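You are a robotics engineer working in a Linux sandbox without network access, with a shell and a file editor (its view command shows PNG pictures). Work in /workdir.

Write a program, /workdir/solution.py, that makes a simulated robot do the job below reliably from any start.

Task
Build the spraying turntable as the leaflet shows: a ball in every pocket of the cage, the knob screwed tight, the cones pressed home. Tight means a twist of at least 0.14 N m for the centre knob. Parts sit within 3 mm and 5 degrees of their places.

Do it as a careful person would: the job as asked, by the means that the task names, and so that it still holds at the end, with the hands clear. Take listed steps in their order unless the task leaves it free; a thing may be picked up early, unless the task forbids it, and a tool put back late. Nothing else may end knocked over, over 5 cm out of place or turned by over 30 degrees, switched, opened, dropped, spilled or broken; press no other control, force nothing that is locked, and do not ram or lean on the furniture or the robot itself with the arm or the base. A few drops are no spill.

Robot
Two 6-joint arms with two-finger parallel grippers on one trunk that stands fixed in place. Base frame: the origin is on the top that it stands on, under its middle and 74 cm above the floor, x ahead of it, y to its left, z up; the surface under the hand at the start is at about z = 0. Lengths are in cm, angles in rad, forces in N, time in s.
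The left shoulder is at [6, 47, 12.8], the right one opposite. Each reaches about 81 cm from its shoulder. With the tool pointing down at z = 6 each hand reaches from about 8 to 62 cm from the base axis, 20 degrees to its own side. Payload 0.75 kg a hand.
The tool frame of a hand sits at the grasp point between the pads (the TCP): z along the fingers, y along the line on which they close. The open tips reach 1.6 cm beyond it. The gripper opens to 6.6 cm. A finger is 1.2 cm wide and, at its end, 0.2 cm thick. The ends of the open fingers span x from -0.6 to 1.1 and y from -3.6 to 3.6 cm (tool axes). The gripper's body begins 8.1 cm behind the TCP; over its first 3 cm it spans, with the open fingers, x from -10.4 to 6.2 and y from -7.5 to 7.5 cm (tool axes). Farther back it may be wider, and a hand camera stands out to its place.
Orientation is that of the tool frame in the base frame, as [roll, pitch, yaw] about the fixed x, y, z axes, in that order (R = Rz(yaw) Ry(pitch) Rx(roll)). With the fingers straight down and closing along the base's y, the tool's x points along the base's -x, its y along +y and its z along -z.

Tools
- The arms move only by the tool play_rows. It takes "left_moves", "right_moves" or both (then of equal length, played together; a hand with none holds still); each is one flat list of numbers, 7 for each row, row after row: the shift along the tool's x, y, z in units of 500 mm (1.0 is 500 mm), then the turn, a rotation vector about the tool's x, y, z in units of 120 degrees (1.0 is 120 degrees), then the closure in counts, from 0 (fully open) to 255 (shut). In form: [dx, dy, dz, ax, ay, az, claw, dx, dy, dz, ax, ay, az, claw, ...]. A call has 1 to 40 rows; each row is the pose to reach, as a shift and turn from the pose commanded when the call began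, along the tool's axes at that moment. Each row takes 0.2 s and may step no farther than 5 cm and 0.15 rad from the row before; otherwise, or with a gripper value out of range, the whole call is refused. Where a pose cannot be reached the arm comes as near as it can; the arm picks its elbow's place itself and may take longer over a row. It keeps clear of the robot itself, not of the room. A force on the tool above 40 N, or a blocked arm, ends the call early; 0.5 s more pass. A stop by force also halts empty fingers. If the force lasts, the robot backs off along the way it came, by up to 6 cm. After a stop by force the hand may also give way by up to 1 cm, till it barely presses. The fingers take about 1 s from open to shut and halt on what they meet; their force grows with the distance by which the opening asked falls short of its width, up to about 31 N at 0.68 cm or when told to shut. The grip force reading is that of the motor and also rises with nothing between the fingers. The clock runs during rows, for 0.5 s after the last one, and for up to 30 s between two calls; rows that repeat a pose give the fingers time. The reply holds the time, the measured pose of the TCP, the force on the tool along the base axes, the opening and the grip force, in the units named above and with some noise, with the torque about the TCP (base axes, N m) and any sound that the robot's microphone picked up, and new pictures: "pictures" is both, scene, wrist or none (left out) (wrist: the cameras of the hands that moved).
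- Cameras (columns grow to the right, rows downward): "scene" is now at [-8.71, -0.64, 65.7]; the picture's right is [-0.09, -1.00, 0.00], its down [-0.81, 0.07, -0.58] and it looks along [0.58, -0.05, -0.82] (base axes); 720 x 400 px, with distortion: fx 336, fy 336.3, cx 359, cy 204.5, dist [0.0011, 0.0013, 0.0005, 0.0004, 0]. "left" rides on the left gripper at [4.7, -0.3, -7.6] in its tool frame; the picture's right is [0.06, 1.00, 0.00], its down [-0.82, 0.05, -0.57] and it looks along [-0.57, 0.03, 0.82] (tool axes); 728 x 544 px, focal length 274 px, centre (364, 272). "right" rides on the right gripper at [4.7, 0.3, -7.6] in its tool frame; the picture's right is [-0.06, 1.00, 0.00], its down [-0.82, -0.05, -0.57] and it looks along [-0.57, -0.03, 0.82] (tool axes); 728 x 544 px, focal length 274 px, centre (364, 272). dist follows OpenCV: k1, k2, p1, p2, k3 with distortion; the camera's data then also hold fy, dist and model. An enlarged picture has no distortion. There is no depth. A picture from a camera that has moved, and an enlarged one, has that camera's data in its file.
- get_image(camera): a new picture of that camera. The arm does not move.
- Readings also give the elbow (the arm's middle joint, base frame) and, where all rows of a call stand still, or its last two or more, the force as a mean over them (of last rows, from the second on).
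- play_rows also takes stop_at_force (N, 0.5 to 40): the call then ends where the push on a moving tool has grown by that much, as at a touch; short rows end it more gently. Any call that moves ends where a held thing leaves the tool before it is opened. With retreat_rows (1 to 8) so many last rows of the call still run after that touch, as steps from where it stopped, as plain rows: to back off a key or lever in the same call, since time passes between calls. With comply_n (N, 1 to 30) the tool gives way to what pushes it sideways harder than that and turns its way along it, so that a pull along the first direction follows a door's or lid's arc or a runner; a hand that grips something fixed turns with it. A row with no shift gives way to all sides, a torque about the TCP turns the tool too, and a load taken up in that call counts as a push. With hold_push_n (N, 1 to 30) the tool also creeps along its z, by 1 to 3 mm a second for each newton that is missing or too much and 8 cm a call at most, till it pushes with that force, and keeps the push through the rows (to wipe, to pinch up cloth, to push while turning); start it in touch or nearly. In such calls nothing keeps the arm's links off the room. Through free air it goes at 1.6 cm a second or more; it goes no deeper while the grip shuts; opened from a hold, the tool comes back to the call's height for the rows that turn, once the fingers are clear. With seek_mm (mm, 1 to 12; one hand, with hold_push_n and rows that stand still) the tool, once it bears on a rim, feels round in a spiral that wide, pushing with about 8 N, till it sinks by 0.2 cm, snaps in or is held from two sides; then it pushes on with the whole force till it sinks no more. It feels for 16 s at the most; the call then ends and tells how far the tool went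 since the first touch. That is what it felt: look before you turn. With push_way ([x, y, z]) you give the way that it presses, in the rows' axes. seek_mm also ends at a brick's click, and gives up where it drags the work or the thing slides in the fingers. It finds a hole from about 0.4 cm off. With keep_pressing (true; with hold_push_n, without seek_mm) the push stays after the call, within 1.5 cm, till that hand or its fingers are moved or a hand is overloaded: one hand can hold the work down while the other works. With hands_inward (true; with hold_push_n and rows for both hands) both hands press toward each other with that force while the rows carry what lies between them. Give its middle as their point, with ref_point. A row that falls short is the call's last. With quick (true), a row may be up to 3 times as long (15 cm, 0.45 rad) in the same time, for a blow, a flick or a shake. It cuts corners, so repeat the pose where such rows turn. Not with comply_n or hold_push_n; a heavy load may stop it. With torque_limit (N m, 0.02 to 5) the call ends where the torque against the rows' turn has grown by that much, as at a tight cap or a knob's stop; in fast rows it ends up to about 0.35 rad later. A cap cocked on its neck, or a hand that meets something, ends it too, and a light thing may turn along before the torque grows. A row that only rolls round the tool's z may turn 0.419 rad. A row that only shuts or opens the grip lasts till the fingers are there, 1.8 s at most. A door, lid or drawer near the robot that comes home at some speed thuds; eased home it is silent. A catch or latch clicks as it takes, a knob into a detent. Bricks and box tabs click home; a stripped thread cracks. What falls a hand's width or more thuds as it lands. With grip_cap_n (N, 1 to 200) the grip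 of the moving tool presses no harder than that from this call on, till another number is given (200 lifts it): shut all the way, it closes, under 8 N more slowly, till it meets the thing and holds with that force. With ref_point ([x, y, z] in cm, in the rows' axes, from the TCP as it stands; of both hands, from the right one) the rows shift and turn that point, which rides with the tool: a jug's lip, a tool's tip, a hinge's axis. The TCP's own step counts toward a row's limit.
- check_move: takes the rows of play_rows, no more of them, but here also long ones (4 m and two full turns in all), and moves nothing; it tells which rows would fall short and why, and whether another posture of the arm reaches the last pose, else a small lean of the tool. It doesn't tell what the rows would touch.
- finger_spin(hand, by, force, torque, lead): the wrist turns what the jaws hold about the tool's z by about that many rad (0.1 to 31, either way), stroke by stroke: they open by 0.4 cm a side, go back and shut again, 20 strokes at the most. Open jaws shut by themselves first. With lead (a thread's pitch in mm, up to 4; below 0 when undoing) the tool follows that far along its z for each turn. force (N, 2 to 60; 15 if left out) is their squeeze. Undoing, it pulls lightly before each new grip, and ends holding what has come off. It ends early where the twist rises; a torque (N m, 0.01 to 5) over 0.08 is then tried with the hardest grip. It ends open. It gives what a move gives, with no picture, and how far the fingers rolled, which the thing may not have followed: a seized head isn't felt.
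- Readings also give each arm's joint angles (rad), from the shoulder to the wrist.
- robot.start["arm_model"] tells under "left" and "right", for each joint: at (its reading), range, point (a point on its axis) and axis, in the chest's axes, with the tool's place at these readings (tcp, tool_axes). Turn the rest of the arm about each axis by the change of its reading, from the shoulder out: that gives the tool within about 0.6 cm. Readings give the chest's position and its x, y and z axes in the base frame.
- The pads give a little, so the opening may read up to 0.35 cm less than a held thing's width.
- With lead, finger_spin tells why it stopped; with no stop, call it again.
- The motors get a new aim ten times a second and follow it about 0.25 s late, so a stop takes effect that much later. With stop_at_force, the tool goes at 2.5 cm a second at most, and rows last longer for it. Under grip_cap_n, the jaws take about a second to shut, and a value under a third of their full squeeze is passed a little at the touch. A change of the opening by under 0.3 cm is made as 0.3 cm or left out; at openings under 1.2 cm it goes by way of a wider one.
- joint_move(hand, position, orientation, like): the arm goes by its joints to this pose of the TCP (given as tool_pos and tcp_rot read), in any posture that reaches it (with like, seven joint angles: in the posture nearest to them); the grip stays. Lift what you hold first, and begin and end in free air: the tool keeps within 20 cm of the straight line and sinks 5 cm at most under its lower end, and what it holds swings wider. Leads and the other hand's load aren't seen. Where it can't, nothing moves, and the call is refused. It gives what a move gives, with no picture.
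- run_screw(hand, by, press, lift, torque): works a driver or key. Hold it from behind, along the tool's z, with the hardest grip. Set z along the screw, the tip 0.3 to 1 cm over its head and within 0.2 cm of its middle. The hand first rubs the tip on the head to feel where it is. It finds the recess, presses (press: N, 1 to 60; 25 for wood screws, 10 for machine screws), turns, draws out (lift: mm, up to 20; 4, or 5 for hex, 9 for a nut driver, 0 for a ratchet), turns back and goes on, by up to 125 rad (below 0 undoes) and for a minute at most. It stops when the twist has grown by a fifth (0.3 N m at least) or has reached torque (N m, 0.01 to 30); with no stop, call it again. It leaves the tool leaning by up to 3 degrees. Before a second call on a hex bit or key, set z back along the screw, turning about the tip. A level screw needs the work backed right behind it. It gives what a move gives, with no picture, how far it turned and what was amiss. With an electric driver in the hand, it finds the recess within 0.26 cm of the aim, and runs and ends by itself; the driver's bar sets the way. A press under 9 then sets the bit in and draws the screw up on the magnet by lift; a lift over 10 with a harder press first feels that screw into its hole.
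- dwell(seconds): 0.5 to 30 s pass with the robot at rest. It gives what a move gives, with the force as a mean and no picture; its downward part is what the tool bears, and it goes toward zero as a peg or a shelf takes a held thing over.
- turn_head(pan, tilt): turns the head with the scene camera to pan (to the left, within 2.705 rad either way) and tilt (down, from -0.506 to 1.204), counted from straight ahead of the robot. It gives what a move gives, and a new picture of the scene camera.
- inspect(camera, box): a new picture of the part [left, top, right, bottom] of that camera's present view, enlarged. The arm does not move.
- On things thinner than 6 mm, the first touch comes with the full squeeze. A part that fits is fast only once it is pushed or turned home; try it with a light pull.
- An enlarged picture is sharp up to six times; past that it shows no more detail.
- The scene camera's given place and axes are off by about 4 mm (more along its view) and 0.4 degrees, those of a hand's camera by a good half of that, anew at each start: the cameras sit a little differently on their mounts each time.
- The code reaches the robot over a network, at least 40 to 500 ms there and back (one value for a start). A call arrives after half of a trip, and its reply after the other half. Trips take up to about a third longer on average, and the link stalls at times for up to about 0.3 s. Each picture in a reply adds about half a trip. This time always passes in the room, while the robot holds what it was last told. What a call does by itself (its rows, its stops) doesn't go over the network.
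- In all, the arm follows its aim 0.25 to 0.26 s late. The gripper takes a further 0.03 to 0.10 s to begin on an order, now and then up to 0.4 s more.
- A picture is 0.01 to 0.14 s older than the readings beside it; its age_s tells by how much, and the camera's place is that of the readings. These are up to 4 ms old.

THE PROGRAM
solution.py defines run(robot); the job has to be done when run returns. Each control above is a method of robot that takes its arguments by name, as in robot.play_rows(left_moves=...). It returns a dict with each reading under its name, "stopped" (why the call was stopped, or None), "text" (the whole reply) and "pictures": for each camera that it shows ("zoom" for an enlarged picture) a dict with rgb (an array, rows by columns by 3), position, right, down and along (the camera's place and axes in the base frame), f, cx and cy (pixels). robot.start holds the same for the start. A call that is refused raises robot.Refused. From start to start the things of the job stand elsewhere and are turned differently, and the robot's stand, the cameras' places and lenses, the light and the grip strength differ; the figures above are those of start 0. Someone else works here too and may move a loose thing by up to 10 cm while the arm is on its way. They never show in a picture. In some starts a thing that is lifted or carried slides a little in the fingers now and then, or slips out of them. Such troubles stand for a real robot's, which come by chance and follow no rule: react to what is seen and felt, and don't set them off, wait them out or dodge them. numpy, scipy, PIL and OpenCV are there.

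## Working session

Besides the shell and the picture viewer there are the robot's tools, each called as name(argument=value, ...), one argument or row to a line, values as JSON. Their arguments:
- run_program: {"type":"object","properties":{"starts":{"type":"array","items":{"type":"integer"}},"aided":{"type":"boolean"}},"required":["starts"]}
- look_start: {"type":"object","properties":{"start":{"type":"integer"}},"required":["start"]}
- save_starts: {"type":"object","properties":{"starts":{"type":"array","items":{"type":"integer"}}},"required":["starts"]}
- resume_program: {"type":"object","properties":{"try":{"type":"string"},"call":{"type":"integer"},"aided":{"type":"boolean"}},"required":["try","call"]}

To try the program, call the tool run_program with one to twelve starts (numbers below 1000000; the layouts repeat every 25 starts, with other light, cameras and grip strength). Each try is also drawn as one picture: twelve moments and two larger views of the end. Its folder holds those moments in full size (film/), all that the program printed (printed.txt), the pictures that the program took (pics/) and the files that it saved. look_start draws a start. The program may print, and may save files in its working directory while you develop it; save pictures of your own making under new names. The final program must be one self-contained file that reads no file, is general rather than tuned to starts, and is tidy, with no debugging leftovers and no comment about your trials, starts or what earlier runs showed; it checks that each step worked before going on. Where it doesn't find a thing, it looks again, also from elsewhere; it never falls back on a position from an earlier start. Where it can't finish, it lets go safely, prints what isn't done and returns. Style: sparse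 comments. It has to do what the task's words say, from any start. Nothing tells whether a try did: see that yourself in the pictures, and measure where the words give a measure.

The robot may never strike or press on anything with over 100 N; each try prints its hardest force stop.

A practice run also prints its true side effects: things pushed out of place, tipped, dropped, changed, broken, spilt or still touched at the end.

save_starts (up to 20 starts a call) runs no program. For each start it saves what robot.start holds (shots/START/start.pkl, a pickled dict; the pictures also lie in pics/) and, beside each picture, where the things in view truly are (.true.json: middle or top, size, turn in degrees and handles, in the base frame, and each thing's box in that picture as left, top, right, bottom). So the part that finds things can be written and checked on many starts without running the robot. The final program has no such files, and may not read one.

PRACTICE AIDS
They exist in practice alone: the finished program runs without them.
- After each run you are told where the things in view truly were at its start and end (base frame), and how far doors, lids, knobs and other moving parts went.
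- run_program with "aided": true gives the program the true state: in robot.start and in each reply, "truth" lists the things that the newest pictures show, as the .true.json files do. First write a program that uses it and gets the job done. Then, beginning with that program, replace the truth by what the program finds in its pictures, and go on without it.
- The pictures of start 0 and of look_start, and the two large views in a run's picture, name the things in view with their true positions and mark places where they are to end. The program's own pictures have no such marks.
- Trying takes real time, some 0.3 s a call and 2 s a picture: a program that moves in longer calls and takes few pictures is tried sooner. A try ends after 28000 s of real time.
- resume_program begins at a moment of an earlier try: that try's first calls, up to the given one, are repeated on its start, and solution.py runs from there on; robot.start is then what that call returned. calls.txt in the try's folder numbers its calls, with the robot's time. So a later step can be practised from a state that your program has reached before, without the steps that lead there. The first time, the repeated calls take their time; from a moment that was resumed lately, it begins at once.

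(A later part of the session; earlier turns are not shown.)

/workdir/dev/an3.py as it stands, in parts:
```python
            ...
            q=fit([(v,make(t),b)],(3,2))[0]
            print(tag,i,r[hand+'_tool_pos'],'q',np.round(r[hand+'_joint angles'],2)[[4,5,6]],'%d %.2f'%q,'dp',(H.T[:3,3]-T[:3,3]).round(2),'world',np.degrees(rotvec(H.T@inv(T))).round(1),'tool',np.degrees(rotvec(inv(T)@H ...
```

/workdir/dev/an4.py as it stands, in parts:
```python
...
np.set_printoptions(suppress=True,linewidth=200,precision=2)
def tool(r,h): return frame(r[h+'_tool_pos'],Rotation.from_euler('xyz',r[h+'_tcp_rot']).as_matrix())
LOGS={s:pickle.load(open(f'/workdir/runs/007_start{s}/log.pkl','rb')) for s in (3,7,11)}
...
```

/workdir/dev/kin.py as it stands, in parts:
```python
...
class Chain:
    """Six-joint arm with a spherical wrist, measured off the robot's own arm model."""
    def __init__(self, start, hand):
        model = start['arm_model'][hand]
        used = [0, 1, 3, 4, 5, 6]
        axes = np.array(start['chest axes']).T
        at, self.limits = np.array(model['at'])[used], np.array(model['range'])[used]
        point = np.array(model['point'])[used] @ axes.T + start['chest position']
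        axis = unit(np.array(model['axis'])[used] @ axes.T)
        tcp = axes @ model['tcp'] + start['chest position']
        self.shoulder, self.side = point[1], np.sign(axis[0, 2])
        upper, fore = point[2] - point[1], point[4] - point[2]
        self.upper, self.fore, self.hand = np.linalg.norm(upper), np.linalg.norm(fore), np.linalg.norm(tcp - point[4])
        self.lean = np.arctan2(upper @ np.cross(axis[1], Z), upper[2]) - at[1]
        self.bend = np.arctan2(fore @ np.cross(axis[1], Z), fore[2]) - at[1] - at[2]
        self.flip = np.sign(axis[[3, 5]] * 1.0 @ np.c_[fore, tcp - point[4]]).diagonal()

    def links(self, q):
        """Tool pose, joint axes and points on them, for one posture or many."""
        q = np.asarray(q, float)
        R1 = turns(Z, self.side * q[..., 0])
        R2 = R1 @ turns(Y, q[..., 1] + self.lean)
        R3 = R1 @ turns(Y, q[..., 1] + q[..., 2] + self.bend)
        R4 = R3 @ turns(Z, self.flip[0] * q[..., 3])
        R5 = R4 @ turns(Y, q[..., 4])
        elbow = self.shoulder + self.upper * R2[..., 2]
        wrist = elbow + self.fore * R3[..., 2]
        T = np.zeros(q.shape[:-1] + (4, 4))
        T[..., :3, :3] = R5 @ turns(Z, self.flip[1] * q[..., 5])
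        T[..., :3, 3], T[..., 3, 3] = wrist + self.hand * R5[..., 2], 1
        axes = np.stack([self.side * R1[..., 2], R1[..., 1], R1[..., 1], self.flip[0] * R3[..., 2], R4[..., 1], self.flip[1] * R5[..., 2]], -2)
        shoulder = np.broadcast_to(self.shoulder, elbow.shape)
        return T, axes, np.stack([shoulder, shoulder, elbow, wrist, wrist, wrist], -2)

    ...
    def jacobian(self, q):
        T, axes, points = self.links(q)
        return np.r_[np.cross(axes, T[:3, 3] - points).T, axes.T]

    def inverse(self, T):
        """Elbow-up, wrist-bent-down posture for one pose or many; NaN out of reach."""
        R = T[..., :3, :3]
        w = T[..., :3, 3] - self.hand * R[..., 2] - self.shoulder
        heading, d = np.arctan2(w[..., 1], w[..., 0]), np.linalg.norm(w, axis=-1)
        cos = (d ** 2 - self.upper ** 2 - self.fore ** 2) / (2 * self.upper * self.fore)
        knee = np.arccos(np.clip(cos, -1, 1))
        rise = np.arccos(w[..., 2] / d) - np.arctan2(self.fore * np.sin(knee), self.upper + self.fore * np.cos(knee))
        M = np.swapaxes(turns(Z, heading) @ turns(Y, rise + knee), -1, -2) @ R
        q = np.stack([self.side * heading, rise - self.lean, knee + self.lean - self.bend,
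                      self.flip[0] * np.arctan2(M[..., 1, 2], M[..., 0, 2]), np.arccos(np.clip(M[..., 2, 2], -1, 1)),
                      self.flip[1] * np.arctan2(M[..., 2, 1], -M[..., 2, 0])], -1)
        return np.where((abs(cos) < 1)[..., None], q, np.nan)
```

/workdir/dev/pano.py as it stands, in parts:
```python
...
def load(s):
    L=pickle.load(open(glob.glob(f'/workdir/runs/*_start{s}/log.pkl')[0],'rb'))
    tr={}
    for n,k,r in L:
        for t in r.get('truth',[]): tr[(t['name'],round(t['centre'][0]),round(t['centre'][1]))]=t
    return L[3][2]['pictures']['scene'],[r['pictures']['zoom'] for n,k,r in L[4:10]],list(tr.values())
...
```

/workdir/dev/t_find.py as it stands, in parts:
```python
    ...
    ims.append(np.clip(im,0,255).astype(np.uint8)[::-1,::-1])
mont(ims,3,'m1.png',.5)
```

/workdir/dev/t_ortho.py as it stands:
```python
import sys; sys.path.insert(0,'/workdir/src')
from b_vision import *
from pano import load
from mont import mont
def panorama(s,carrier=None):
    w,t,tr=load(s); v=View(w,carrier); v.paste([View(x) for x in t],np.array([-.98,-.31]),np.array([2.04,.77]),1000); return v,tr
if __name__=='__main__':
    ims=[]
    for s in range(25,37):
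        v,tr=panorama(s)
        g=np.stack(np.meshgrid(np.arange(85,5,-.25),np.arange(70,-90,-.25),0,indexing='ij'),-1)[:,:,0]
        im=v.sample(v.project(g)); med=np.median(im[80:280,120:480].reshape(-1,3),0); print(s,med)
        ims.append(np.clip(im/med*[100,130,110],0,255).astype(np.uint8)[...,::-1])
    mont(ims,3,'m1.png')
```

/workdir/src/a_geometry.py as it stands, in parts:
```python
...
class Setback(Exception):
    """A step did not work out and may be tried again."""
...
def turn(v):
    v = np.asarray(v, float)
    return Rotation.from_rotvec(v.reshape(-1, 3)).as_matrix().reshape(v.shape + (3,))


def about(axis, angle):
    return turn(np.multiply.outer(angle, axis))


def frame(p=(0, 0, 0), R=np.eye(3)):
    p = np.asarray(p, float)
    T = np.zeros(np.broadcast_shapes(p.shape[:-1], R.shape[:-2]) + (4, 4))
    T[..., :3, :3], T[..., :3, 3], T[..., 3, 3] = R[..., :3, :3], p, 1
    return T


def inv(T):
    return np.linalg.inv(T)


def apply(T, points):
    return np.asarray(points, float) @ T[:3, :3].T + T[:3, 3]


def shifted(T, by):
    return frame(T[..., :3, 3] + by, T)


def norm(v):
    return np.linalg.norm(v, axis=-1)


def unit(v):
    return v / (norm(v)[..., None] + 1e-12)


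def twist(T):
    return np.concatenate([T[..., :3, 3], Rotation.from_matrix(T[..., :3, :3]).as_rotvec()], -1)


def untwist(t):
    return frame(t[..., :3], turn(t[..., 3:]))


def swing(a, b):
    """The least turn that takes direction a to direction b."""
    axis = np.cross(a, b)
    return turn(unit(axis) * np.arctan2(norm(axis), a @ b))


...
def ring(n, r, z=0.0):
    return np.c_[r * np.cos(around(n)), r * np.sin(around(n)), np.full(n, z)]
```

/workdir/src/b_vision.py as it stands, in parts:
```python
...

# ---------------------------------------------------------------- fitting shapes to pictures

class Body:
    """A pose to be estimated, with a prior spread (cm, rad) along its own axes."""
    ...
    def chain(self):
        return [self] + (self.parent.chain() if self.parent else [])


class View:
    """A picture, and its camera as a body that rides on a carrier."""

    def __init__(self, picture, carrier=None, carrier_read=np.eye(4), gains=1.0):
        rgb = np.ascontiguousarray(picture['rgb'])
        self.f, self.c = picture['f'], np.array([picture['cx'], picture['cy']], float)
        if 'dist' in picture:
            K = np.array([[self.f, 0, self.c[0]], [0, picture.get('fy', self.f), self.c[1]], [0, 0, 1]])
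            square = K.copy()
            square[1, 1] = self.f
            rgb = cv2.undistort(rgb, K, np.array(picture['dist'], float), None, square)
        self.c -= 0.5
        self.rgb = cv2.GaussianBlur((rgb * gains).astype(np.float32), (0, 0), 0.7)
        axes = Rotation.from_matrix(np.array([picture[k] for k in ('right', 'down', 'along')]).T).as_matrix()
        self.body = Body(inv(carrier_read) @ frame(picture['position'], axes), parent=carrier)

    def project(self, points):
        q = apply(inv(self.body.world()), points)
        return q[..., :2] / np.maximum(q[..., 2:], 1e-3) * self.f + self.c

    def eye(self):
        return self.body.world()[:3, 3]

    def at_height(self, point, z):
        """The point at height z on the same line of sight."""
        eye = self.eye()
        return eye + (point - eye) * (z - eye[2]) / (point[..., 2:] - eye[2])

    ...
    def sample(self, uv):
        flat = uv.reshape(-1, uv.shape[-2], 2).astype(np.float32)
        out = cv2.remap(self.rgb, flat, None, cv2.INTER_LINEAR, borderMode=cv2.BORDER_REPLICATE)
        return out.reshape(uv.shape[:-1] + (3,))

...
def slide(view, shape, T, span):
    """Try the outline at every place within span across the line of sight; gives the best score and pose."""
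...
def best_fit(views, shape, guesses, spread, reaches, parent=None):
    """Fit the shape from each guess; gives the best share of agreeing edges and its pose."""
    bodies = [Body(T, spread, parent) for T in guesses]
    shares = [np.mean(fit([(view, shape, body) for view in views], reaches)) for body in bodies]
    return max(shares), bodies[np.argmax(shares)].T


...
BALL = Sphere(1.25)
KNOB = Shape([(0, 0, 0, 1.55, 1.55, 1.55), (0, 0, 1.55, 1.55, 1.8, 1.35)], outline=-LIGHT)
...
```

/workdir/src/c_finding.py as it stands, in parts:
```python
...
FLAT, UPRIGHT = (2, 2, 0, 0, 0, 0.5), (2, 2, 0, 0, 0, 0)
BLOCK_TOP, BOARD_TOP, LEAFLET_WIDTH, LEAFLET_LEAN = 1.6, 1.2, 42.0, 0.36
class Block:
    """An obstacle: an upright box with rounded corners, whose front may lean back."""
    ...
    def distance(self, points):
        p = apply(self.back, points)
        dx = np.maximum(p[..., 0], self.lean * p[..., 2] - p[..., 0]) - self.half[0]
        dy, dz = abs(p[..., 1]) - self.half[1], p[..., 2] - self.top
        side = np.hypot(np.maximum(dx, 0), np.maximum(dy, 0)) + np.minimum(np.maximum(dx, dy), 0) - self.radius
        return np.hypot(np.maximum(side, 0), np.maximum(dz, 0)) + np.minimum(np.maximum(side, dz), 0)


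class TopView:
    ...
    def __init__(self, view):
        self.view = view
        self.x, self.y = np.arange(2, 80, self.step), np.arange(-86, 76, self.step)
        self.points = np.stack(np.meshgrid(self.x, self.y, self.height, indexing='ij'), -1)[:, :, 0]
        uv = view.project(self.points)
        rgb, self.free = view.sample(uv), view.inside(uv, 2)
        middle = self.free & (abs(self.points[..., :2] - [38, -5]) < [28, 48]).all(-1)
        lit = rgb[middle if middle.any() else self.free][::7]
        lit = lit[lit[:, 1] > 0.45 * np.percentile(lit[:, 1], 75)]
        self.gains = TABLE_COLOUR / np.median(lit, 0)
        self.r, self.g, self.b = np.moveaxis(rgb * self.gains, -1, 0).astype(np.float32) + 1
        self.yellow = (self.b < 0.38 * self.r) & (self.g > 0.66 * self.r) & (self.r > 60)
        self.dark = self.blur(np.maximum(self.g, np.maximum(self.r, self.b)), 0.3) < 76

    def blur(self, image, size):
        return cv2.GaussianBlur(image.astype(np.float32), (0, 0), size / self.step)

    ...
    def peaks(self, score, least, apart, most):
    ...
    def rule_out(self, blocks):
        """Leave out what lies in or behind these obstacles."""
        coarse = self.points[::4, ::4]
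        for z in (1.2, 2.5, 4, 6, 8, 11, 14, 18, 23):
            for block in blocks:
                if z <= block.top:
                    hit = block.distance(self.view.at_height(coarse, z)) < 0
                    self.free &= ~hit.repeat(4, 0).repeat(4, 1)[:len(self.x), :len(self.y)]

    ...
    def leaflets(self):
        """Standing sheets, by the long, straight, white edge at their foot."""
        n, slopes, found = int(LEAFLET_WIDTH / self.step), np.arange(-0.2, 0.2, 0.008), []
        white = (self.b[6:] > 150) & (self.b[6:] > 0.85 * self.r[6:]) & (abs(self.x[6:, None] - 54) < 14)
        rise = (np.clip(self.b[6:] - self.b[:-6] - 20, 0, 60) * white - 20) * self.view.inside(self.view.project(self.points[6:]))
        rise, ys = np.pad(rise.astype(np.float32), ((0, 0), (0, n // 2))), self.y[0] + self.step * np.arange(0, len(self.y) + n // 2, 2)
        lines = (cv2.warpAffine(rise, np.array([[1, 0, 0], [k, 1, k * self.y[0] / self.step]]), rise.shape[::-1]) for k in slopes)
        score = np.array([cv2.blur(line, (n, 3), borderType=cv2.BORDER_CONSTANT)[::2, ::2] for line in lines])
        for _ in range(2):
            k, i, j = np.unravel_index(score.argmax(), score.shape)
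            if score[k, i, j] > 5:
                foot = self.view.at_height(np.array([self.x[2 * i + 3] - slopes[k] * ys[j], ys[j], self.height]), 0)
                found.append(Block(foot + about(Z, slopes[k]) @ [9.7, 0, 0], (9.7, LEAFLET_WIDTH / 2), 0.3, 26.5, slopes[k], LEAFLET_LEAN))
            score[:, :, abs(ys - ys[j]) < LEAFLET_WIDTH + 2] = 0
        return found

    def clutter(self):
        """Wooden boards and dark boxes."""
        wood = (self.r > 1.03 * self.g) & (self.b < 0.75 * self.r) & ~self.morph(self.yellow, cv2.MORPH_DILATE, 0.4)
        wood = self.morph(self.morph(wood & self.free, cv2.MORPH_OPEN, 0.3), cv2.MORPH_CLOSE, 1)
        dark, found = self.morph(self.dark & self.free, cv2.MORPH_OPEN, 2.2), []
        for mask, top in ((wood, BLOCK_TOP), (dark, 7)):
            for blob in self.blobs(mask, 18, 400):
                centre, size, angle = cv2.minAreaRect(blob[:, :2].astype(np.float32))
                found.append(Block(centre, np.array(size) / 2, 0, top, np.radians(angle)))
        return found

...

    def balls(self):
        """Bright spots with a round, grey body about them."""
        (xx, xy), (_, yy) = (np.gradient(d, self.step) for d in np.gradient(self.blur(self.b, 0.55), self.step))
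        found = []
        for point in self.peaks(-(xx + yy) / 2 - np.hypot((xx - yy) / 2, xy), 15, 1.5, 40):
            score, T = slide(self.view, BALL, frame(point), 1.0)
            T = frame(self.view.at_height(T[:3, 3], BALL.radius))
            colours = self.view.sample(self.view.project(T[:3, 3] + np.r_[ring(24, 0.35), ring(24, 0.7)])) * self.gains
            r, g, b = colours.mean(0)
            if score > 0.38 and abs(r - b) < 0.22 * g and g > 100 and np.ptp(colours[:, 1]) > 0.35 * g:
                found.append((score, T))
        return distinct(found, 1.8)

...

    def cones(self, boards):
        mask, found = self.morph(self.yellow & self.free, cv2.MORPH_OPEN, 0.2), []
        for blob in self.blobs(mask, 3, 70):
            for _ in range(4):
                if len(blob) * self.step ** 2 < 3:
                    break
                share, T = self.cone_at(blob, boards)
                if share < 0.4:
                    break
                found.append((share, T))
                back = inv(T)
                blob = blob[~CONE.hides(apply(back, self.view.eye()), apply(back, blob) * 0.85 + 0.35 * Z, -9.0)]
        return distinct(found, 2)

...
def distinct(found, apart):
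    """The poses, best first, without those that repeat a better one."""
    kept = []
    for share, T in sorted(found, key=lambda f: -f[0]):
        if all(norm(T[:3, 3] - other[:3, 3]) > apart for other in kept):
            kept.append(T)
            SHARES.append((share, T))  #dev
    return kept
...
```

```bash
cd /workdir/src; python3 - <<'EOF'
s=open('c_finding.py').read()
a=s.index("    def balls(self):"); b=s.index("    def cones")
s=s[:a]+'''    def spots(self, image, size):
        """How much each place looks like a round, bright spot."""
        (xx, xy), (_, yy) = (np.gradient(d, self.step) for d in np.gradient(self.blur(image, size), self.step))
        return -(xx + yy) / 2 - np.hypot((xx - yy) / 2, xy)

    def colours(self, point, *radii):
        """r, g and b on circles about a point, as the camera sees it."""
        circles = np.concatenate([ring(24, r) for r in radii]) @ swing(Z, unit(self.view.eye() - point)).T
        return (self.view.sample(self.view.project(point + circles)) * self.gains).T

    def balls(self):
        """Highlights with a round, grey body about them, on the table or on wood."""
        found = []
        for point in self.peaks(self.spots(self.b, 0.55), 15, 1.5, 40):
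            score, T = slide(self.view, BALL, frame(point), 1.0)
            point = self.view.at_height(T[:3, 3], BALL.radius)
            r, g, b = self.colours(point, 0.35, 0.7)
            steel = abs((r - b).mean()) < 0.22 * g.mean() and g.mean() > 100 and np.ptp(g) > 0.35 * g.mean()
            r, g, b = self.colours(point, 1.7, 2.1)
            ground = ((g > 1.07 * np.maximum(r, b)) | (b < 0.8 * r)).mean()
            if score > 0.38 and steel and ground > 0.4:
                found.append((score + 0.3 * ground, frame(point)))
        return distinct(found, 1.8)

    def knobs(self):
        found = []
        for point in self.peaks(self.spots(-np.log(self.g), 1.1), 0.04, 3, 16):
            _, T = slide(self.view, KNOB, frame(self.view.at_height(point, 0.9) - 0.9 * Z), 1.0)
            share, T = best_fit([self.view], KNOB, [frame(self.view.at_height(T[:3, 3], 0))], UPRIGHT, (3, 2, 2))
            r, g, b = self.colours(T[:3, 3] + 0.9 * Z, 0.5, 1.0)
            if share > 0.6 and np.median(g) < 85 and np.median(g / r) < 1.12:
                found.append((share, T))
        return distinct(found, 2)

'''+s[b:]
open('c_finding.py','w').write(s)
EOF
cd ../dev; sed -i "s/mont(ims,3,'m1.png',.5)/mont(ims[:6],3,'m1.png',.4)/" t_find.py; rm m1.png; python3 t_find.py $(seq 25 36) | cut -d'|' -f2,3; ls m1.png
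```

```text
 97 95 95 94 93 88 82 77 | 90 
 92 91 89 85 85 83 82 81 52F[30 71] | 90 
 96 93 91 90 89 85 81 80 54F[29 70] 53F[54 53] 52F[35 62] | 85 
 90 88 87 85 82 81 78 74 | 85 
 92 92 86 84 84 82 80 77 52F[29 57] 51F[24 66] | 95 
 95 94 93 92 91 88 86 81 53F[32 75] | 92 
 95 89 87 86 85 83 81 79 | 85 
 95 92 87 86 85 82 82 79 59F[ 55 -22] | 95 
 91 90 89 87 85 85 76 63 52F[36 72] | 90 
 95 94 91 89 88 83 83 80 | 88 
 95 93 92 89 86 85 83 82 | 92 
 90 90 89 89 83 81 80 79 | 87 
m1.png
```

View /workdir/dev/m1.png

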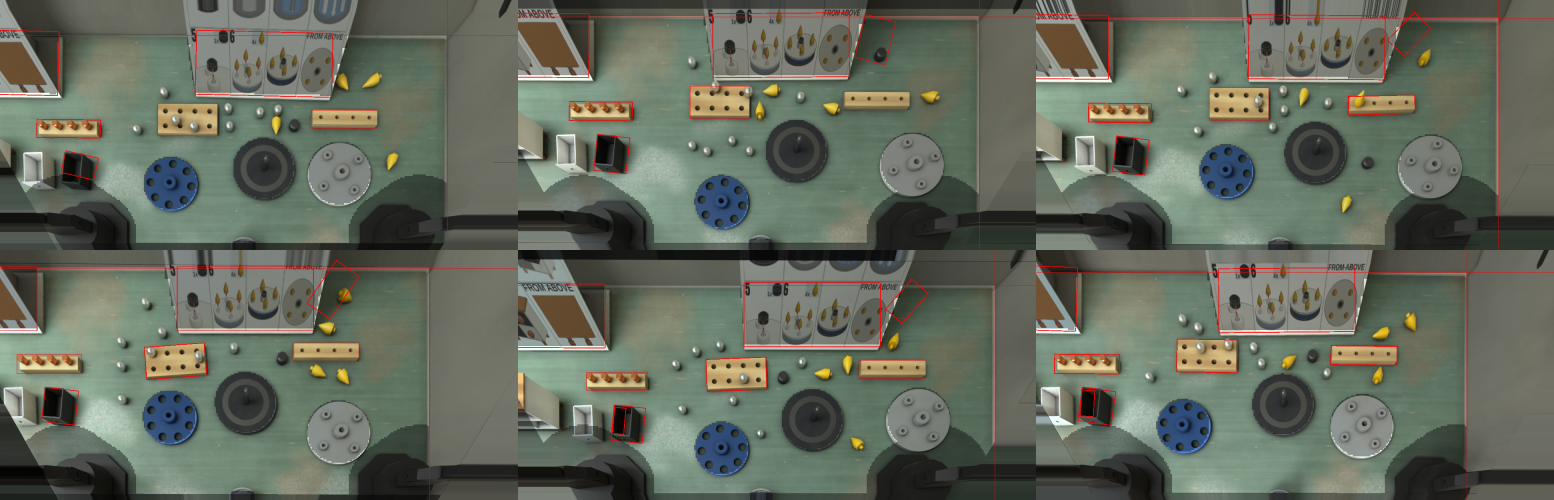

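```bash
cd /workdir/src; python3 - <<'EOF'
s=open('c_finding.py').read()
s=s.replace("self.dark = self.blur(np.maximum(self.g, np.maximum(self.r, self.b)), 0.3) < 76","self.dark = self.blur((self.g < 70) & (self.g < 1.1 * self.r + 2), 0.3) > 0.5")
s=s.replace("for z in (1.2, 2.5, 4, 6, 8, 11, 14, 18, 23):","for z in np.r_[0:14:1.2, 15:27:3]:")
s=s.replace("@ [9.7, 0, 0]","@ [9.2, 0, 0]")
s=s.replace("if score > 0.38 and steel and ground > 0.4:","if score > 0.38 and steel and score + 0.3 * ground > 0.58:")
open('c_finding.py','w').write(s)
EOF
cd ../dev; cat > an10.py <<'EOF'
from kin import *
import pickle
np.set_printoptions(suppress=True,precision=2,linewidth=200)
out=pickle.load(open('/workdir/runs/008_start8/steps.pkl','rb')); L=pickle.load(open('/workdir/runs/008_start8/log.pkl','rb'))
c=Chain(L[0][2],'right')
E=np.array([o[0]-o[1] for o in out]); tau=np.array([(c.jacobian(o[1])*[[.01]]*1).T[:,:3]@o[3]+c.jacobian(o[1]).T[:,3:]@o[4] for o in out])
for j in range(6):
    A=np.c_[E[:,j],np.ones(len(E))]; x=np.linalg.lstsq(A,tau[:,j],rcond=None)[0]; print(j,x,'corr',np.corrcoef(E[:,j],tau[:,j])[0,1].round(2),'tau sd',tau[:,j].std().round(2),'E sd',(1e3*E[:,j].std()).round(1))
for k in list(range(0,40,2))+list(range(120,140)): print(k,(1e3*(out[k][0]-out[0][0])).round(0),(1e3*E[k]).round(0),tau[k].round(1))
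m=L[0][2]['arm_model']['right']; print(np.array(m['range']).T)
EOF
python3 an10.py
```

```text
0 [-27.51   0.  ] corr -0.26 tau sd 0.28 E sd 2.6
1 [-51.19  -0.85] corr -0.63 tau sd 0.84 E sd 10.4
2 [ 2.51 -0.15] corr 0.01 tau sd 1.48 E sd 3.2
3 [-7.07 -0.  ] corr -0.1 tau sd 0.13 E sd 1.8
4 [-16.74  -0.16] corr -0.06 tau sd 1.09 E sd 3.9
5 [-1.99  0.01] corr -0.31 tau sd 0.02 E sd 3.4
0 [0. 0. 0. 0. 0. 0.] [ -1. -12.  -1.  -2.  -1.  -1.] [ 0.3 -0.6 -0.4  0.2 -0.   0. ]
2 [2. 6. 5. 2. 3. 2.] [ 2. -5. -7. -2.  4.  2.] [ 0.3 -1.1 -1.2  0.1 -0.3 -0. ]
4 [ 5. 12. 10.  5.  6.  5.] [ 2. -6. -4.  1.  1.  2.] [ 0.2 -0.2  0.7  0.   0.6  0. ]
6 [ 7. 18. 15.  7. 10.  7.] [  3.  -3. -10.  -2.   4.   4.] [ 0.2 -1.1 -0.7  0.1  0.1  0. ]
8 [10. 24. 20. 10. 13. 10.] [ 3. -4. -6.  0.  2.  3.] [-0.3 -1.3 -1.  -0.1  0.  -0. ]
10 [10. 24. 20. 10. 13. 10.] [  1. -12.  -7.  -1.   1.   1.] [-0.1 -1.1 -1.7 -0.1 -0.7 -0. ]
12 [ 7. 18. 15.  7. 10.  7.] [ -1. -18. -11.  -3.  -2.  -1.] [ 0.   0.4  0.8  0.1  0.5 -0. ]
14 [ 5. 12. 10.  5.  6.  5.] [ -3. -24. -11.  -3.  -2.  -3.] [-0.1  1.2  0.7 -0.1  0.   0. ]
16 [2. 6. 5. 2. 3. 2.] [ -4. -28. -14.  -1.   4.  -4.] [ 0.2  0.5 -1.3  0.1 -1.3 -0. ]
18 [0. 0. 0. 0. 0. 0.] [ -5. -31.  -6.  -1.   1.  -5.] [ 0.2 -0.5 -3.6  0.1 -2.7 -0. ]
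20 [-2. -6. -5. -2. -3. -2.] [ -4. -32.  -9.  -3.  -1.  -3.] [-0.2  0.3 -2.7 -0.  -2.2 -0. ]
22 [ -5. -12. -10.  -5.  -6.  -5.] [ -3. -34. -10.  -5.  -2.  -2.] [-0.1  1.9  0.7  0.  -0.5  0. ]
24 [ -7. -18. -15.  -7. -10.  -7.] [ -4. -33. -14.  -3.  -5.  -2.] [ 0.2  1.2 -0.7  0.1 -1.1  0. ]
26 [-10. -24. -20. -10. -13. -10.] [ -4. -33. -11.   2.  -3.  -1.] [ 0.1  1.2 -0.9  0.1 -1.3 -0. ]
28 [-12. -30. -25. -12. -16. -12.] [ -4. -32. -14.   1.  -3.  -2.] [ 0.   1.4  0.   0.  -0.6  0. ]
30 [-12. -30. -25. -12. -16. -12.] [ -2. -31.  -8.   1.   2.   2.] [ 0.3 -0.2 -3.3  0.1 -2.6 -0. ]
32 [-10. -24. -20. -10. -13. -10.] [  1. -23.  -9.   1.   6.   3.] [-0.3 -0.1 -2.7 -0.2 -2.3  0. ]
34 [ -7. -18. -15.  -7. -10.  -7.] [  3. -17.  -5.  -2.   2.   6.] [0.6 0.2 0.8 0.2 0.5 0. ]
36 [ -5. -12. -10.  -5.  -6.  -5.] [  4. -11.  -2.   1.   2.   7.] [ 0.2 -0.   0.1  0.  -0.  -0. ]
38 [-2. -6. -5. -2. -3. -2.] [ 6. -7. -7. -2.  2. 10.] [-0.6 -1.6 -1.5 -0.4 -0.3 -0. ]
120 [0. 0. 0. 0. 0. 0.] [  2. -10.  -3.  -2.   2.   4.] [ 0.1 -0.6 -0.3 -0.   0.1 -0. ]
121 [2. 6. 5. 2. 3. 2.] [ 2. -9. -4. -2.  2.  6.] [-0.3 -1.   0.1 -0.1  0.5 -0. ]
122 [ 5. 12. 10.  5.  6.  5.] [  2. -12.  -6.  -1.  -0.   4.] [-0.4  0.8  2.7 -0.1  1.8 -0. ]
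123 [ 7. 18. 15.  7. 10.  7.] [ 3. -9. -2. -1.  1.  6.] [-0.7 -1.  -1.  -0.4 -0.2 -0. ]
124 [10. 24. 20. 10. 13. 10.] [ 4. -8. -3. -2.  0.  6.] [ 0.2 -0.7 -0.   0.1  0.4 -0. ]
125 [10. 24. 20. 10. 13. 10.] [ 4. -8. -4. -2.  2.  6.] [-0.  -0.4  0.3 -0.   0.5 -0. ]
126 [ 7. 18. 15.  7. 10.  7.] [  1. -16.  -3.   2.  -6.   4.] [-0.1  0.4  1.6  0.   1.2 -0. ]
127 [ 5. 12. 10.  5.  6.  5.] [ -2. -22.  -8.  -2.   0.   1.] [-0.  -0.2 -1.8 -0.  -1.3  0. ]
128 [2. 6. 5. 2. 3. 2.] [ -2. -27.  -9.  -4.  -2.   0.] [0.4 1.4 1.7 0.1 0.6 0.1]
129 [0. 0. 0. 0. 0. 0.] [ -4. -30.  -9.  -2.   3.   0.] [-0.2 -0.1 -3.5  0.  -2.7  0. ]
130 [-2. -6. -5. -2. -3. -2.] [ -3. -35. -12.  -2.  -4.   1.] [ 0.3  1.6 -0.1  0.2 -0.9  0. ]
131 [ -5. -12. -10.  -5.  -6.  -5.] [ -2. -35.  -8.  -4.  -7.   1.] [ 0.1  1.2 -1.   0.1 -1.4  0. ]
132 [ -7. -18. -15.  -7. -10.  -7.] [ -5. -38.  -7.   4.  -8.  -2.] [ 0.1  1.6  0.1  0.1 -0.6 -0. ]
133 [-10. -24. -20. -10. -13. -10.] [ -3. -33.  -3.   1.  -5.   2.] [ 0.4 -0.3 -3.2  0.2 -2.4  0. ]
134 [-12. -30. -25. -12. -16. -12.] [ -4. -37.  -6.   1.  -7.   1.] [ 0.3  1.3 -0.1  0.2 -0.6  0. ]
135 [-12. -30. -25. -12. -16. -12.] [ -4. -37.  -4.   1.  -8.  -1.] [ 0.2  1.2 -0.4  0.1 -0.8 -0. ]
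136 [-10. -24. -20. -10. -13. -10.] [ -0. -28.  -2.  -1.   1.   4.] [-0.   0.5 -1.4 -0.1 -1.6 -0. ]
137 [ -7. -18. -15.  -7. -10.  -7.] [  2. -21.  -5.   1.   1.   6.] [ 0.1 -0.6 -2.   0.  -1.3  0. ]
138 [ -5. -12. -10.  -5.  -6.  -5.] [  4. -15.  -5.  -2.   0.   7.] [-0.2  0.6  1.7 -0.2  1.  -0. ]
139 [-2. -6. -5. -2. -3. -2.] [ 4. -9. -7. -2.  4.  8.] [-0.6 -0.5  0.3 -0.3  0.4  0. ]
[[-3.05 -1.82  0.    0.03 -3.05 -1.83 -3.05]
 [ 3.05  1.22  0.    3.11  3.05  2.2   3.05]]
```

```bash
cd /workdir/src; cat > d_arm.py <<'EOF'
from c_finding import *  #dev


# ---------------------------------------------------------------- the arms

FULL_WIDTH = 6.6
ERROR_SPREAD = np.repeat([0.05, 0.7, 0.012, 0.25, 0.005], [6, 3, 3, 3, 3])


class Chain:
    """A six-joint arm with a spherical wrist, measured off the robot's own arm model."""

    def __init__(self, start, name):
        model, used, chest = start['arm_model'][name], [0, 1, 3, 4, 5, 6], np.array(start['chest axes']).T
        at, self.limits = np.array(model['at'])[used], np.array(model['range'])[used]
        point = np.array(model['point'])[used] @ chest.T + start['chest position']
        axis = unit(np.array(model['axis'])[used] @ chest.T)
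        upper, fore = point[2] - point[1], point[4] - point[2]
        hand = chest @ model['tcp'] + start['chest position'] - point[4]
        ahead = np.cross(axis[1], Z)
        self.shoulder, self.upper, self.fore, self.hand = point[1], norm(upper), norm(fore), norm(hand)
        self.signs = np.sign([axis[0, 2], 1, 1, axis[3] @ fore, 1, axis[5] @ hand])
        self.lean = np.arctan2(upper @ ahead, upper[2]) - at[1]
        self.bend = np.arctan2(fore @ ahead, fore[2]) - at[1] - at[2]

    def links(self, q):
        """Tool pose, joint axes and points on them, for one posture or many."""
        a = np.moveaxis(q * self.signs, -1, 0)
        R1 = about(Z, a[0])
        R2, R3 = R1 @ about(Y, a[1] + self.lean), R1 @ about(Y, a[1] + a[2] + self.bend)
        R4 = R3 @ about(Z, a[3])
        R5 = R4 @ about(Y, a[4])
        elbow = self.shoulder + self.upper * R2[..., 2]
        wrist, shoulder = elbow + self.fore * R3[..., 2], self.shoulder + 0 * elbow
        axes = np.stack([R1[..., 2], R1[..., 1], R1[..., 1], R3[..., 2], R4[..., 1], R5[..., 2]], -2)
        tool = frame(wrist + self.hand * R5[..., 2], R5 @ about(Z, a[5]))
        return tool, axes * self.signs[:, None], np.stack([shoulder, shoulder, elbow, wrist, wrist, wrist], -2)

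    def forward(self, q):
        return self.links(q)[0]

    def levers(self, q):
        """How fast each joint raises the tool."""
        tool, axes, points = self.links(q)
        return np.cross(axes, tool[..., None, :3, 3] - points)[..., 2]

    def inverse(self, T):
        """The posture with the elbow up and the wrist bent down; NaN out of reach."""
        R = T[..., :3, :3]
        w = T[..., :3, 3] - self.hand * R[..., 2] - self.shoulder
        heading = np.arctan2(w[..., 1], w[..., 0])
        cos = (norm(w) ** 2 - self.upper ** 2 - self.fore ** 2) / (2 * self.upper * self.fore)
        knee = np.arccos(np.clip(cos, -1, 1))
        rise = np.arccos(unit(w)[..., 2]) - np.arctan2(self.fore * np.sin(knee), self.upper + self.fore * np.cos(knee))
        M = np.swapaxes(about(Z, heading) @ about(Y, rise + knee), -1, -2) @ R
        q = np.stack([heading, rise - self.lean, knee + self.lean - self.bend, np.arctan2(M[..., 1, 2], M[..., 0, 2]),
                      np.arccos(np.clip(M[..., 2, 2], -1, 1)), np.arctan2(M[..., 2, 1], -M[..., 2, 0])], -1)
        return np.where((abs(cos) < 1)[..., None], q * self.signs, np.nan)


class Arm:
    """Moves a hand to true poses, allowing for the errors of its readings and for its joints' sag and friction."""

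    def __init__(self, robot, name):
        self.robot, self.name, self.chain = robot, name, Chain(robot.start, name)
        self.error, self.error_cov, self.sightings = np.zeros(18), np.diag(ERROR_SPREAD ** 2), []
        self.claw, self.load, self.held, self.parked, self.gains = 0, None, None, False, 1.0
        self.note(robot.start)
        self.command, self.way, self.trim = self.q, np.zeros(6), np.zeros(6)
        self.camera = inv(self.chain.forward(self.q)) @ camera_pose(robot.start['pictures'][name])
        self.sag_and_friction = np.array([[0, 0.025, 0.009, 0.042, 0.03, 0], [0.003, 0.013, 0.003, 0.002, 0.003, 0.003]]).T
        self.evidence = np.tile(np.diag([0.3, 3.0]), (6, 1, 1))

    def note(self, reply):
        rotation = Rotation.from_euler('xyz', reply[self.name + '_tcp_rot']).as_matrix()
        self.q = self.chain.inverse(frame(reply[self.name + '_tool_pos'], rotation))
        if np.isnan(self.q).any():
            self.q = np.delete(reply[self.name + '_joint angles'], 2)
        self.width = reply[self.name + '_width']

    # The readings are off by an offset of each joint, of the arm's foot and of the camera on its mount.

    def foot(self, error):
        return frame(self.chain.shoulder) @ untwist(error[6:12]) @ frame(-self.chain.shoulder)

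    def pose(self, q=None):
        return self.foot(self.error) @ self.chain.forward((self.q if q is None else q) + self.error[:6])

    def posture(self, T):
        return self.chain.inverse(inv(self.foot(self.error)) @ T) - self.error[:6]

    def camera_model(self, q):
        """Where the camera's mount is in these postures, and how that changes with the errors."""
        def mount(e):
            return self.foot(e) @ self.chain.forward(q + e[:6]) @ untwist(e[12:])

        here = mount(self.error)
        return here, np.stack([twist(inv(here) @ mount(self.error + 1e-4 * e)) / 1e-4 for e in np.eye(18)], -1)

    def learn(self, hand):
        """Refit the errors with one more sighting of the hand's true pose."""
        floor = np.diag(np.repeat([0.03, 0.0015], 3) ** 2)
        self.sightings.append((self.q, hand.T @ untwist(self.error[12:]), inv(np.linalg.cholesky(hand.cov + floor))))
        q, seen, root = (np.array(a) for a in zip(*self.sightings))
        for step in range(6):
            here, J = self.camera_model(q)
            miss = (root @ twist(inv(here) @ seen)[..., None])[..., 0]
            weight = 1 / np.sqrt(1 + (miss ** 2).sum(1) / 15 * min(step, 1))[:, None]
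            A, prior = (root @ J * weight[..., None]).reshape(-1, 18), ERROR_SPREAD ** -2
            self.error_cov = inv(A.T @ A + np.diag(prior))
            self.error = self.error + self.error_cov @ (A.T @ (miss * weight).ravel() - prior * self.error)
        say('learn', self.name, (miss ** 2).sum(1), self.error[:6] * 1e3, self.error[12:15])  #dev

    def look(self, spread=(0,) * 6, box=None):
        """A picture from the hand, and the hand as a body that carries it."""
        if box is None:
            picture = self.robot.get_image(camera=self.name)['pictures'][self.name]
        else:
            picture = self.robot.inspect(camera=self.name, box=box)['pictures']['zoom']
        read = camera_pose(picture) @ inv(self.camera)
        self.q = self.chain.inverse(read)
        hand = Body(self.pose(), spread)
        return View(picture, hand, read @ inv(untwist(self.error[12:])), self.gains), hand

    # Moving.

    def lead_terms(self, q, way):
        return np.stack([self.chain.levers(q) / 50, way], -1)

    def follow(self, path, pace=3.5, **options):
        """Go through these postures, with the command leading each joint by what it sags and sticks."""
        steps, ways = np.diff(np.r_[[self.q], path], axis=0), []
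        for step in steps:
            self.way = self.way + np.clip(abs(step) / 0.002, 0, 1) * (np.sign(step) - self.way)
            ways.append(self.way)
        lead = (self.lead_terms(path, np.array(ways)) * self.sag_and_friction).sum(-1) + self.trim
        self.play(np.r_[[self.command], path + lead], pace, **options)

    def play(self, commands, pace, **options):
        poses = self.chain.forward(commands)
        steps = twist(inv(poses[:-1]) @ poses[1:])
        time = np.r_[0, np.cumsum(np.maximum(norm(steps[:, :3]) / pace, norm(steps[:, 3:]) / 0.13) + 1e-9)]
        knots = np.arange(int(time[-1] + 1) + 2)
        speed = np.minimum(np.minimum(knots[1:], knots[:0:-1]), 2)
        when = np.cumsum(speed) / speed.sum() * time[-1]
        rows = np.array([np.interp(when, time, joint) for joint in commands.T]).T
        for k in range(0, len(rows), 40):
            self.send(rows[k:k + 40], **options)

    def send(self, commands, **options):
        moves = twist(inv(self.chain.forward(self.command)) @ self.chain.forward(commands))
        rows = np.c_[moves[:, :3] / 50, moves[:, 3:] / np.radians(120), np.full(len(moves), self.claw)]
        self.parked = False
        reply = self.robot.play_rows(**{self.name + '_moves': rows.ravel().tolist()}, **options)
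        self.note(reply)
        self.command = commands[-1]
        if reply['stopped'] or 'out of reach' in reply['text']:
            self.command = self.q
            raise Setback(f"the {self.name} arm stopped: {reply['stopped'] or 'out of reach'}")
        return reply

    def jump(self, T):
        """Go by the joints to this pose as read, which also makes the command known."""
        angles = Rotation.from_matrix(T[:3, :3]).as_euler('xyz')
        self.command = self.chain.inverse(T)
        self.note(self.robot.joint_move(hand=self.name, position=T[:3, 3].tolist(), orientation=angles.tolist(),
                                        like=np.insert(self.command, 2, 0).tolist()))

    def straight(self, start, goal, n=8):
        turned = twist(inv(start) @ goal)[3:]
        t = np.arange(1, n + 1)[:, None] / n
        path = self.posture(frame(start[:3, 3] + t * (goal - start)[:3, 3], start[:3, :3] @ turn(t * turned)))
        if not (abs(np.diff(np.r_[[self.posture(start)], path], axis=0)) < 0.6).all():
            raise Setback('a pose is out of reach')
        return path

    def go(self, goal, pace=1.5):
        self.follow(self.straight(self.pose(), goal), pace)

    def travel(self, path):
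        self.trim = np.zeros(6)
        self.follow(path)
        terms, miss = self.lead_terms(self.q, self.way), np.clip(path[-1] - self.q, -0.015, 0.015)
        say('arrive', self.name, 1e3 * (path[-1] - self.q), self.way, 1e3 * self.sag_and_friction.T.ravel())  #dev
        if self.load is None:
            self.evidence += terms[:, :, None] * terms[:, None]
            change = np.linalg.solve(self.evidence, (terms * miss[:, None])[..., None])[..., 0]
            self.sag_and_friction += change
            miss = miss - (terms * change).sum(1)
        self.trim = miss * [0.7, 1, 0.7, 0.5, 0.5, 0.7]

    def miss(self, goal):
        """How far the point between the fingertips is from where it would be at the goal."""
        return apply(goal, 1.5 * Z) - apply(self.pose(), 1.5 * Z)

    def settle(self, goal, across, height=0.15, tries=6):
        """Go to a pose close by, and nudge the hand till it is there."""
        for _ in range(tries):
            miss = self.miss(goal)
            say('   settle', miss * 10, 1e3 * (self.posture(goal) - self.q))  #dev
            if norm(miss[:2]) < across and abs(miss[2]) < height:
                return True
            aim = shifted(goal, -miss[2] * Z) if abs(miss[2]) < height * 0.6 else goal
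            self.go(aim, 1.0)
            self.trim = np.clip(self.trim + 0.6 * (self.posture(aim) - self.q), -0.03, 0.03)
        return False

    def set_opening(self, width):
        self.claw = int(np.clip(255 * (1 - width / FULL_WIDTH), 0, 255))

    def grip(self, width):
        self.set_opening(width)
        self.send(self.command[None])

    # The room that the arm takes.

    def spheres(self, q, opening, loaded=False):
        """Centres, radii and wanted clearances of spheres that cover the arm and what it holds."""
        finger = [(x, 0.15, 1.3, 0.3, 0.35) for x in (-0.35, 0.35)] + [(x, 0.4, 0, 0.5, 0.5) for x in (-0.4, 0.5)]
        finger += [(0.2, 0.8, -2, 1.2, 0.6), (0.3, 1.5, -4.5, 1.9, 0.8), (0.3, 1.8, -7, 2.3, 1)]
        hand = [(x, side * (opening / 2 + y), *rest) for x, y, *rest in finger for side in (-1, 1)]
        hand += [(x, y, -10, 2, 1.5) for x in (-1.2, 1.2) for y in (-5.8, -2, 2, 5.8)]
        hand += [(4.8, 0, -9.4, 1.8, 1.2), (-5, 0, -11, 2.4, 1.5), (-8.8, -1, -11, 2.3, 1.2), (-8.8, 1, -11, 2.3, 1.2),
                 (0, 0, -14, 4.2, 1.5), (0, 0, -19, 4, 1.5)]
        if loaded and self.load:
            hand += [(*p, r, 1.2) for p, r in zip(apply(self.held, self.load.bulk[:, :3]), self.load.bulk[:, 3])]
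        hand = np.array(hand)
        tool, axes, points = self.chain.links(q + self.error[:6])
        elbow, wrist, upper = points[:, 2], points[:, 3], points[:, 2] - points[:, 1]
        links = [elbow - 0.2 * np.cross(axes[:, 1], upper)] + [elbow + t * (wrist - elbow) for t in (0.25, 0.5, 0.75)]
        centres = np.concatenate([hand[:, :3] @ np.swapaxes(tool[:, :3, :3], 1, 2) + tool[:, None, :3, 3], np.stack(links, 1)], 1)
        return apply(self.foot(self.error), centres), np.r_[hand[:, 3], [3.5] * 4], np.r_[hand[:, 4], [1.5] * 4]

    def cost(self, q, opening, blocks, loaded=False):
        """How unfit each posture is: 1 is a little awkward, 10 and more is near or in a collision."""
        cost, ok = np.full(len(q), np.inf), ~np.isnan(q).any(1)
        if not ok.any():
            return cost
        q = q[ok]
        centres, radii, wanted = self.spheres(q, opening, loaded)
        gap = centres[..., 2] - radii
        lowest, radii = gap - wanted, np.broadcast_to(radii, gap.shape)
        for block in blocks:
            near = lowest < block.top
            gap[near] = np.minimum(gap[near], block.distance(centres[near]) - radii[near])
        crowding = 12 * (np.maximum(1 - gap / wanted, 0) ** 2).max(1)
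        low, high = self.chain.limits.T + [[0.15], [-0.15]]
        low, high = np.maximum(low, [-9, -9, 0.3, -2.3, 0.55, -9]), np.minimum(high, [9, 9, 9, 2.3, 9, 9])
        strain = 10 * (np.maximum(np.maximum(low - q, q - high), 0) / [0.1, 0.1, 0.25, 0.5, 0.25, 0.1]) ** 2
        cost[ok] = crowding + strain.sum(1)
        return cost

    def route(self, goal, blocks, opening, drop=2.0):
        """A clear path that ends with a short descent onto the goal."""
        above = shifted(goal, drop * Z)
        if np.isnan(self.posture(above)).any():
            above = goal
        t = np.arange(1, 25)[:, None] / 24
        direct = self.q + t * (self.posture(above) - self.q)
        if np.isnan(direct).any():
            raise Setback('a pose is out of reach')
        poses, bump = self.pose(direct), np.minimum(2 * np.sin(np.pi * t), 1)
        inward = unit((self.chain.shoulder - poses[:, :3, 3]) * [1, 1, 0])
        best, least = direct, np.inf
        for lift, pull in [(0, 0)] + [(a, b) for a in (0, 2.5, 5, 9, 14, 20) for b in (0, 5, 12) if a or b]:
            path = self.posture(shifted(poses, bump * (lift * Z + pull * inward))) if lift or pull else direct
            if (abs(np.diff(np.r_[[self.q], path], axis=0)) < 0.5).all():
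                cost = self.cost(path, opening, blocks, True).sum() + 0.15 * (lift + pull)
                if cost < least:
                    best, least = path, cost
            if least < 0.3:
                break
        say('route', self.name, goal[:3, 3], least, best[-1])  #dev
        return np.r_[best, self.straight(above, goal, 4)]
EOF
python3 - <<'EOF'
s=open('/workdir/src/b_vision.py').read()
s=s.replace('''        axes = Rotation.from_matrix(np.array([picture[k] for k in ('right', 'down', 'along')]).T).as_matrix()
        self.body = Body(inv(carrier_read) @ frame(picture['position'], axes), parent=carrier)
''','''        self.body = Body(inv(carrier_read) @ camera_pose(picture), parent=carrier)
''')
s=s.replace('''class View:
''','''def camera_pose(picture):
    axes = np.array([picture[k] for k in ('right', 'down', 'along')]).T
    return frame(picture['position'], Rotation.from_matrix(axes).as_matrix())


class View:
''')
open('/workdir/src/b_vision.py','w').write(s)
s=open('/workdir/src/a_geometry.py').read()
s+='''def say(*a): pass  #dev
def show(*a): pass  #dev
def mark(*a): pass  #dev
'''
open('/workdir/src/a_geometry.py','w').write(s)
s=open('/workdir/src/c_finding.py').read()
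s=s.replace('''                found.append(Block(centre, np.array(size) / 2, 0, top, np.radians(angle)))''','''                height = BOARD_TOP if mask is wood and min(size) > 8 else top
                found.append(Block(centre, np.array(size) / 2, 0, height, np.radians(angle)))''')
open('/workdir/src/c_finding.py','w').write(s)
EOF
```

```text
(no output)
```

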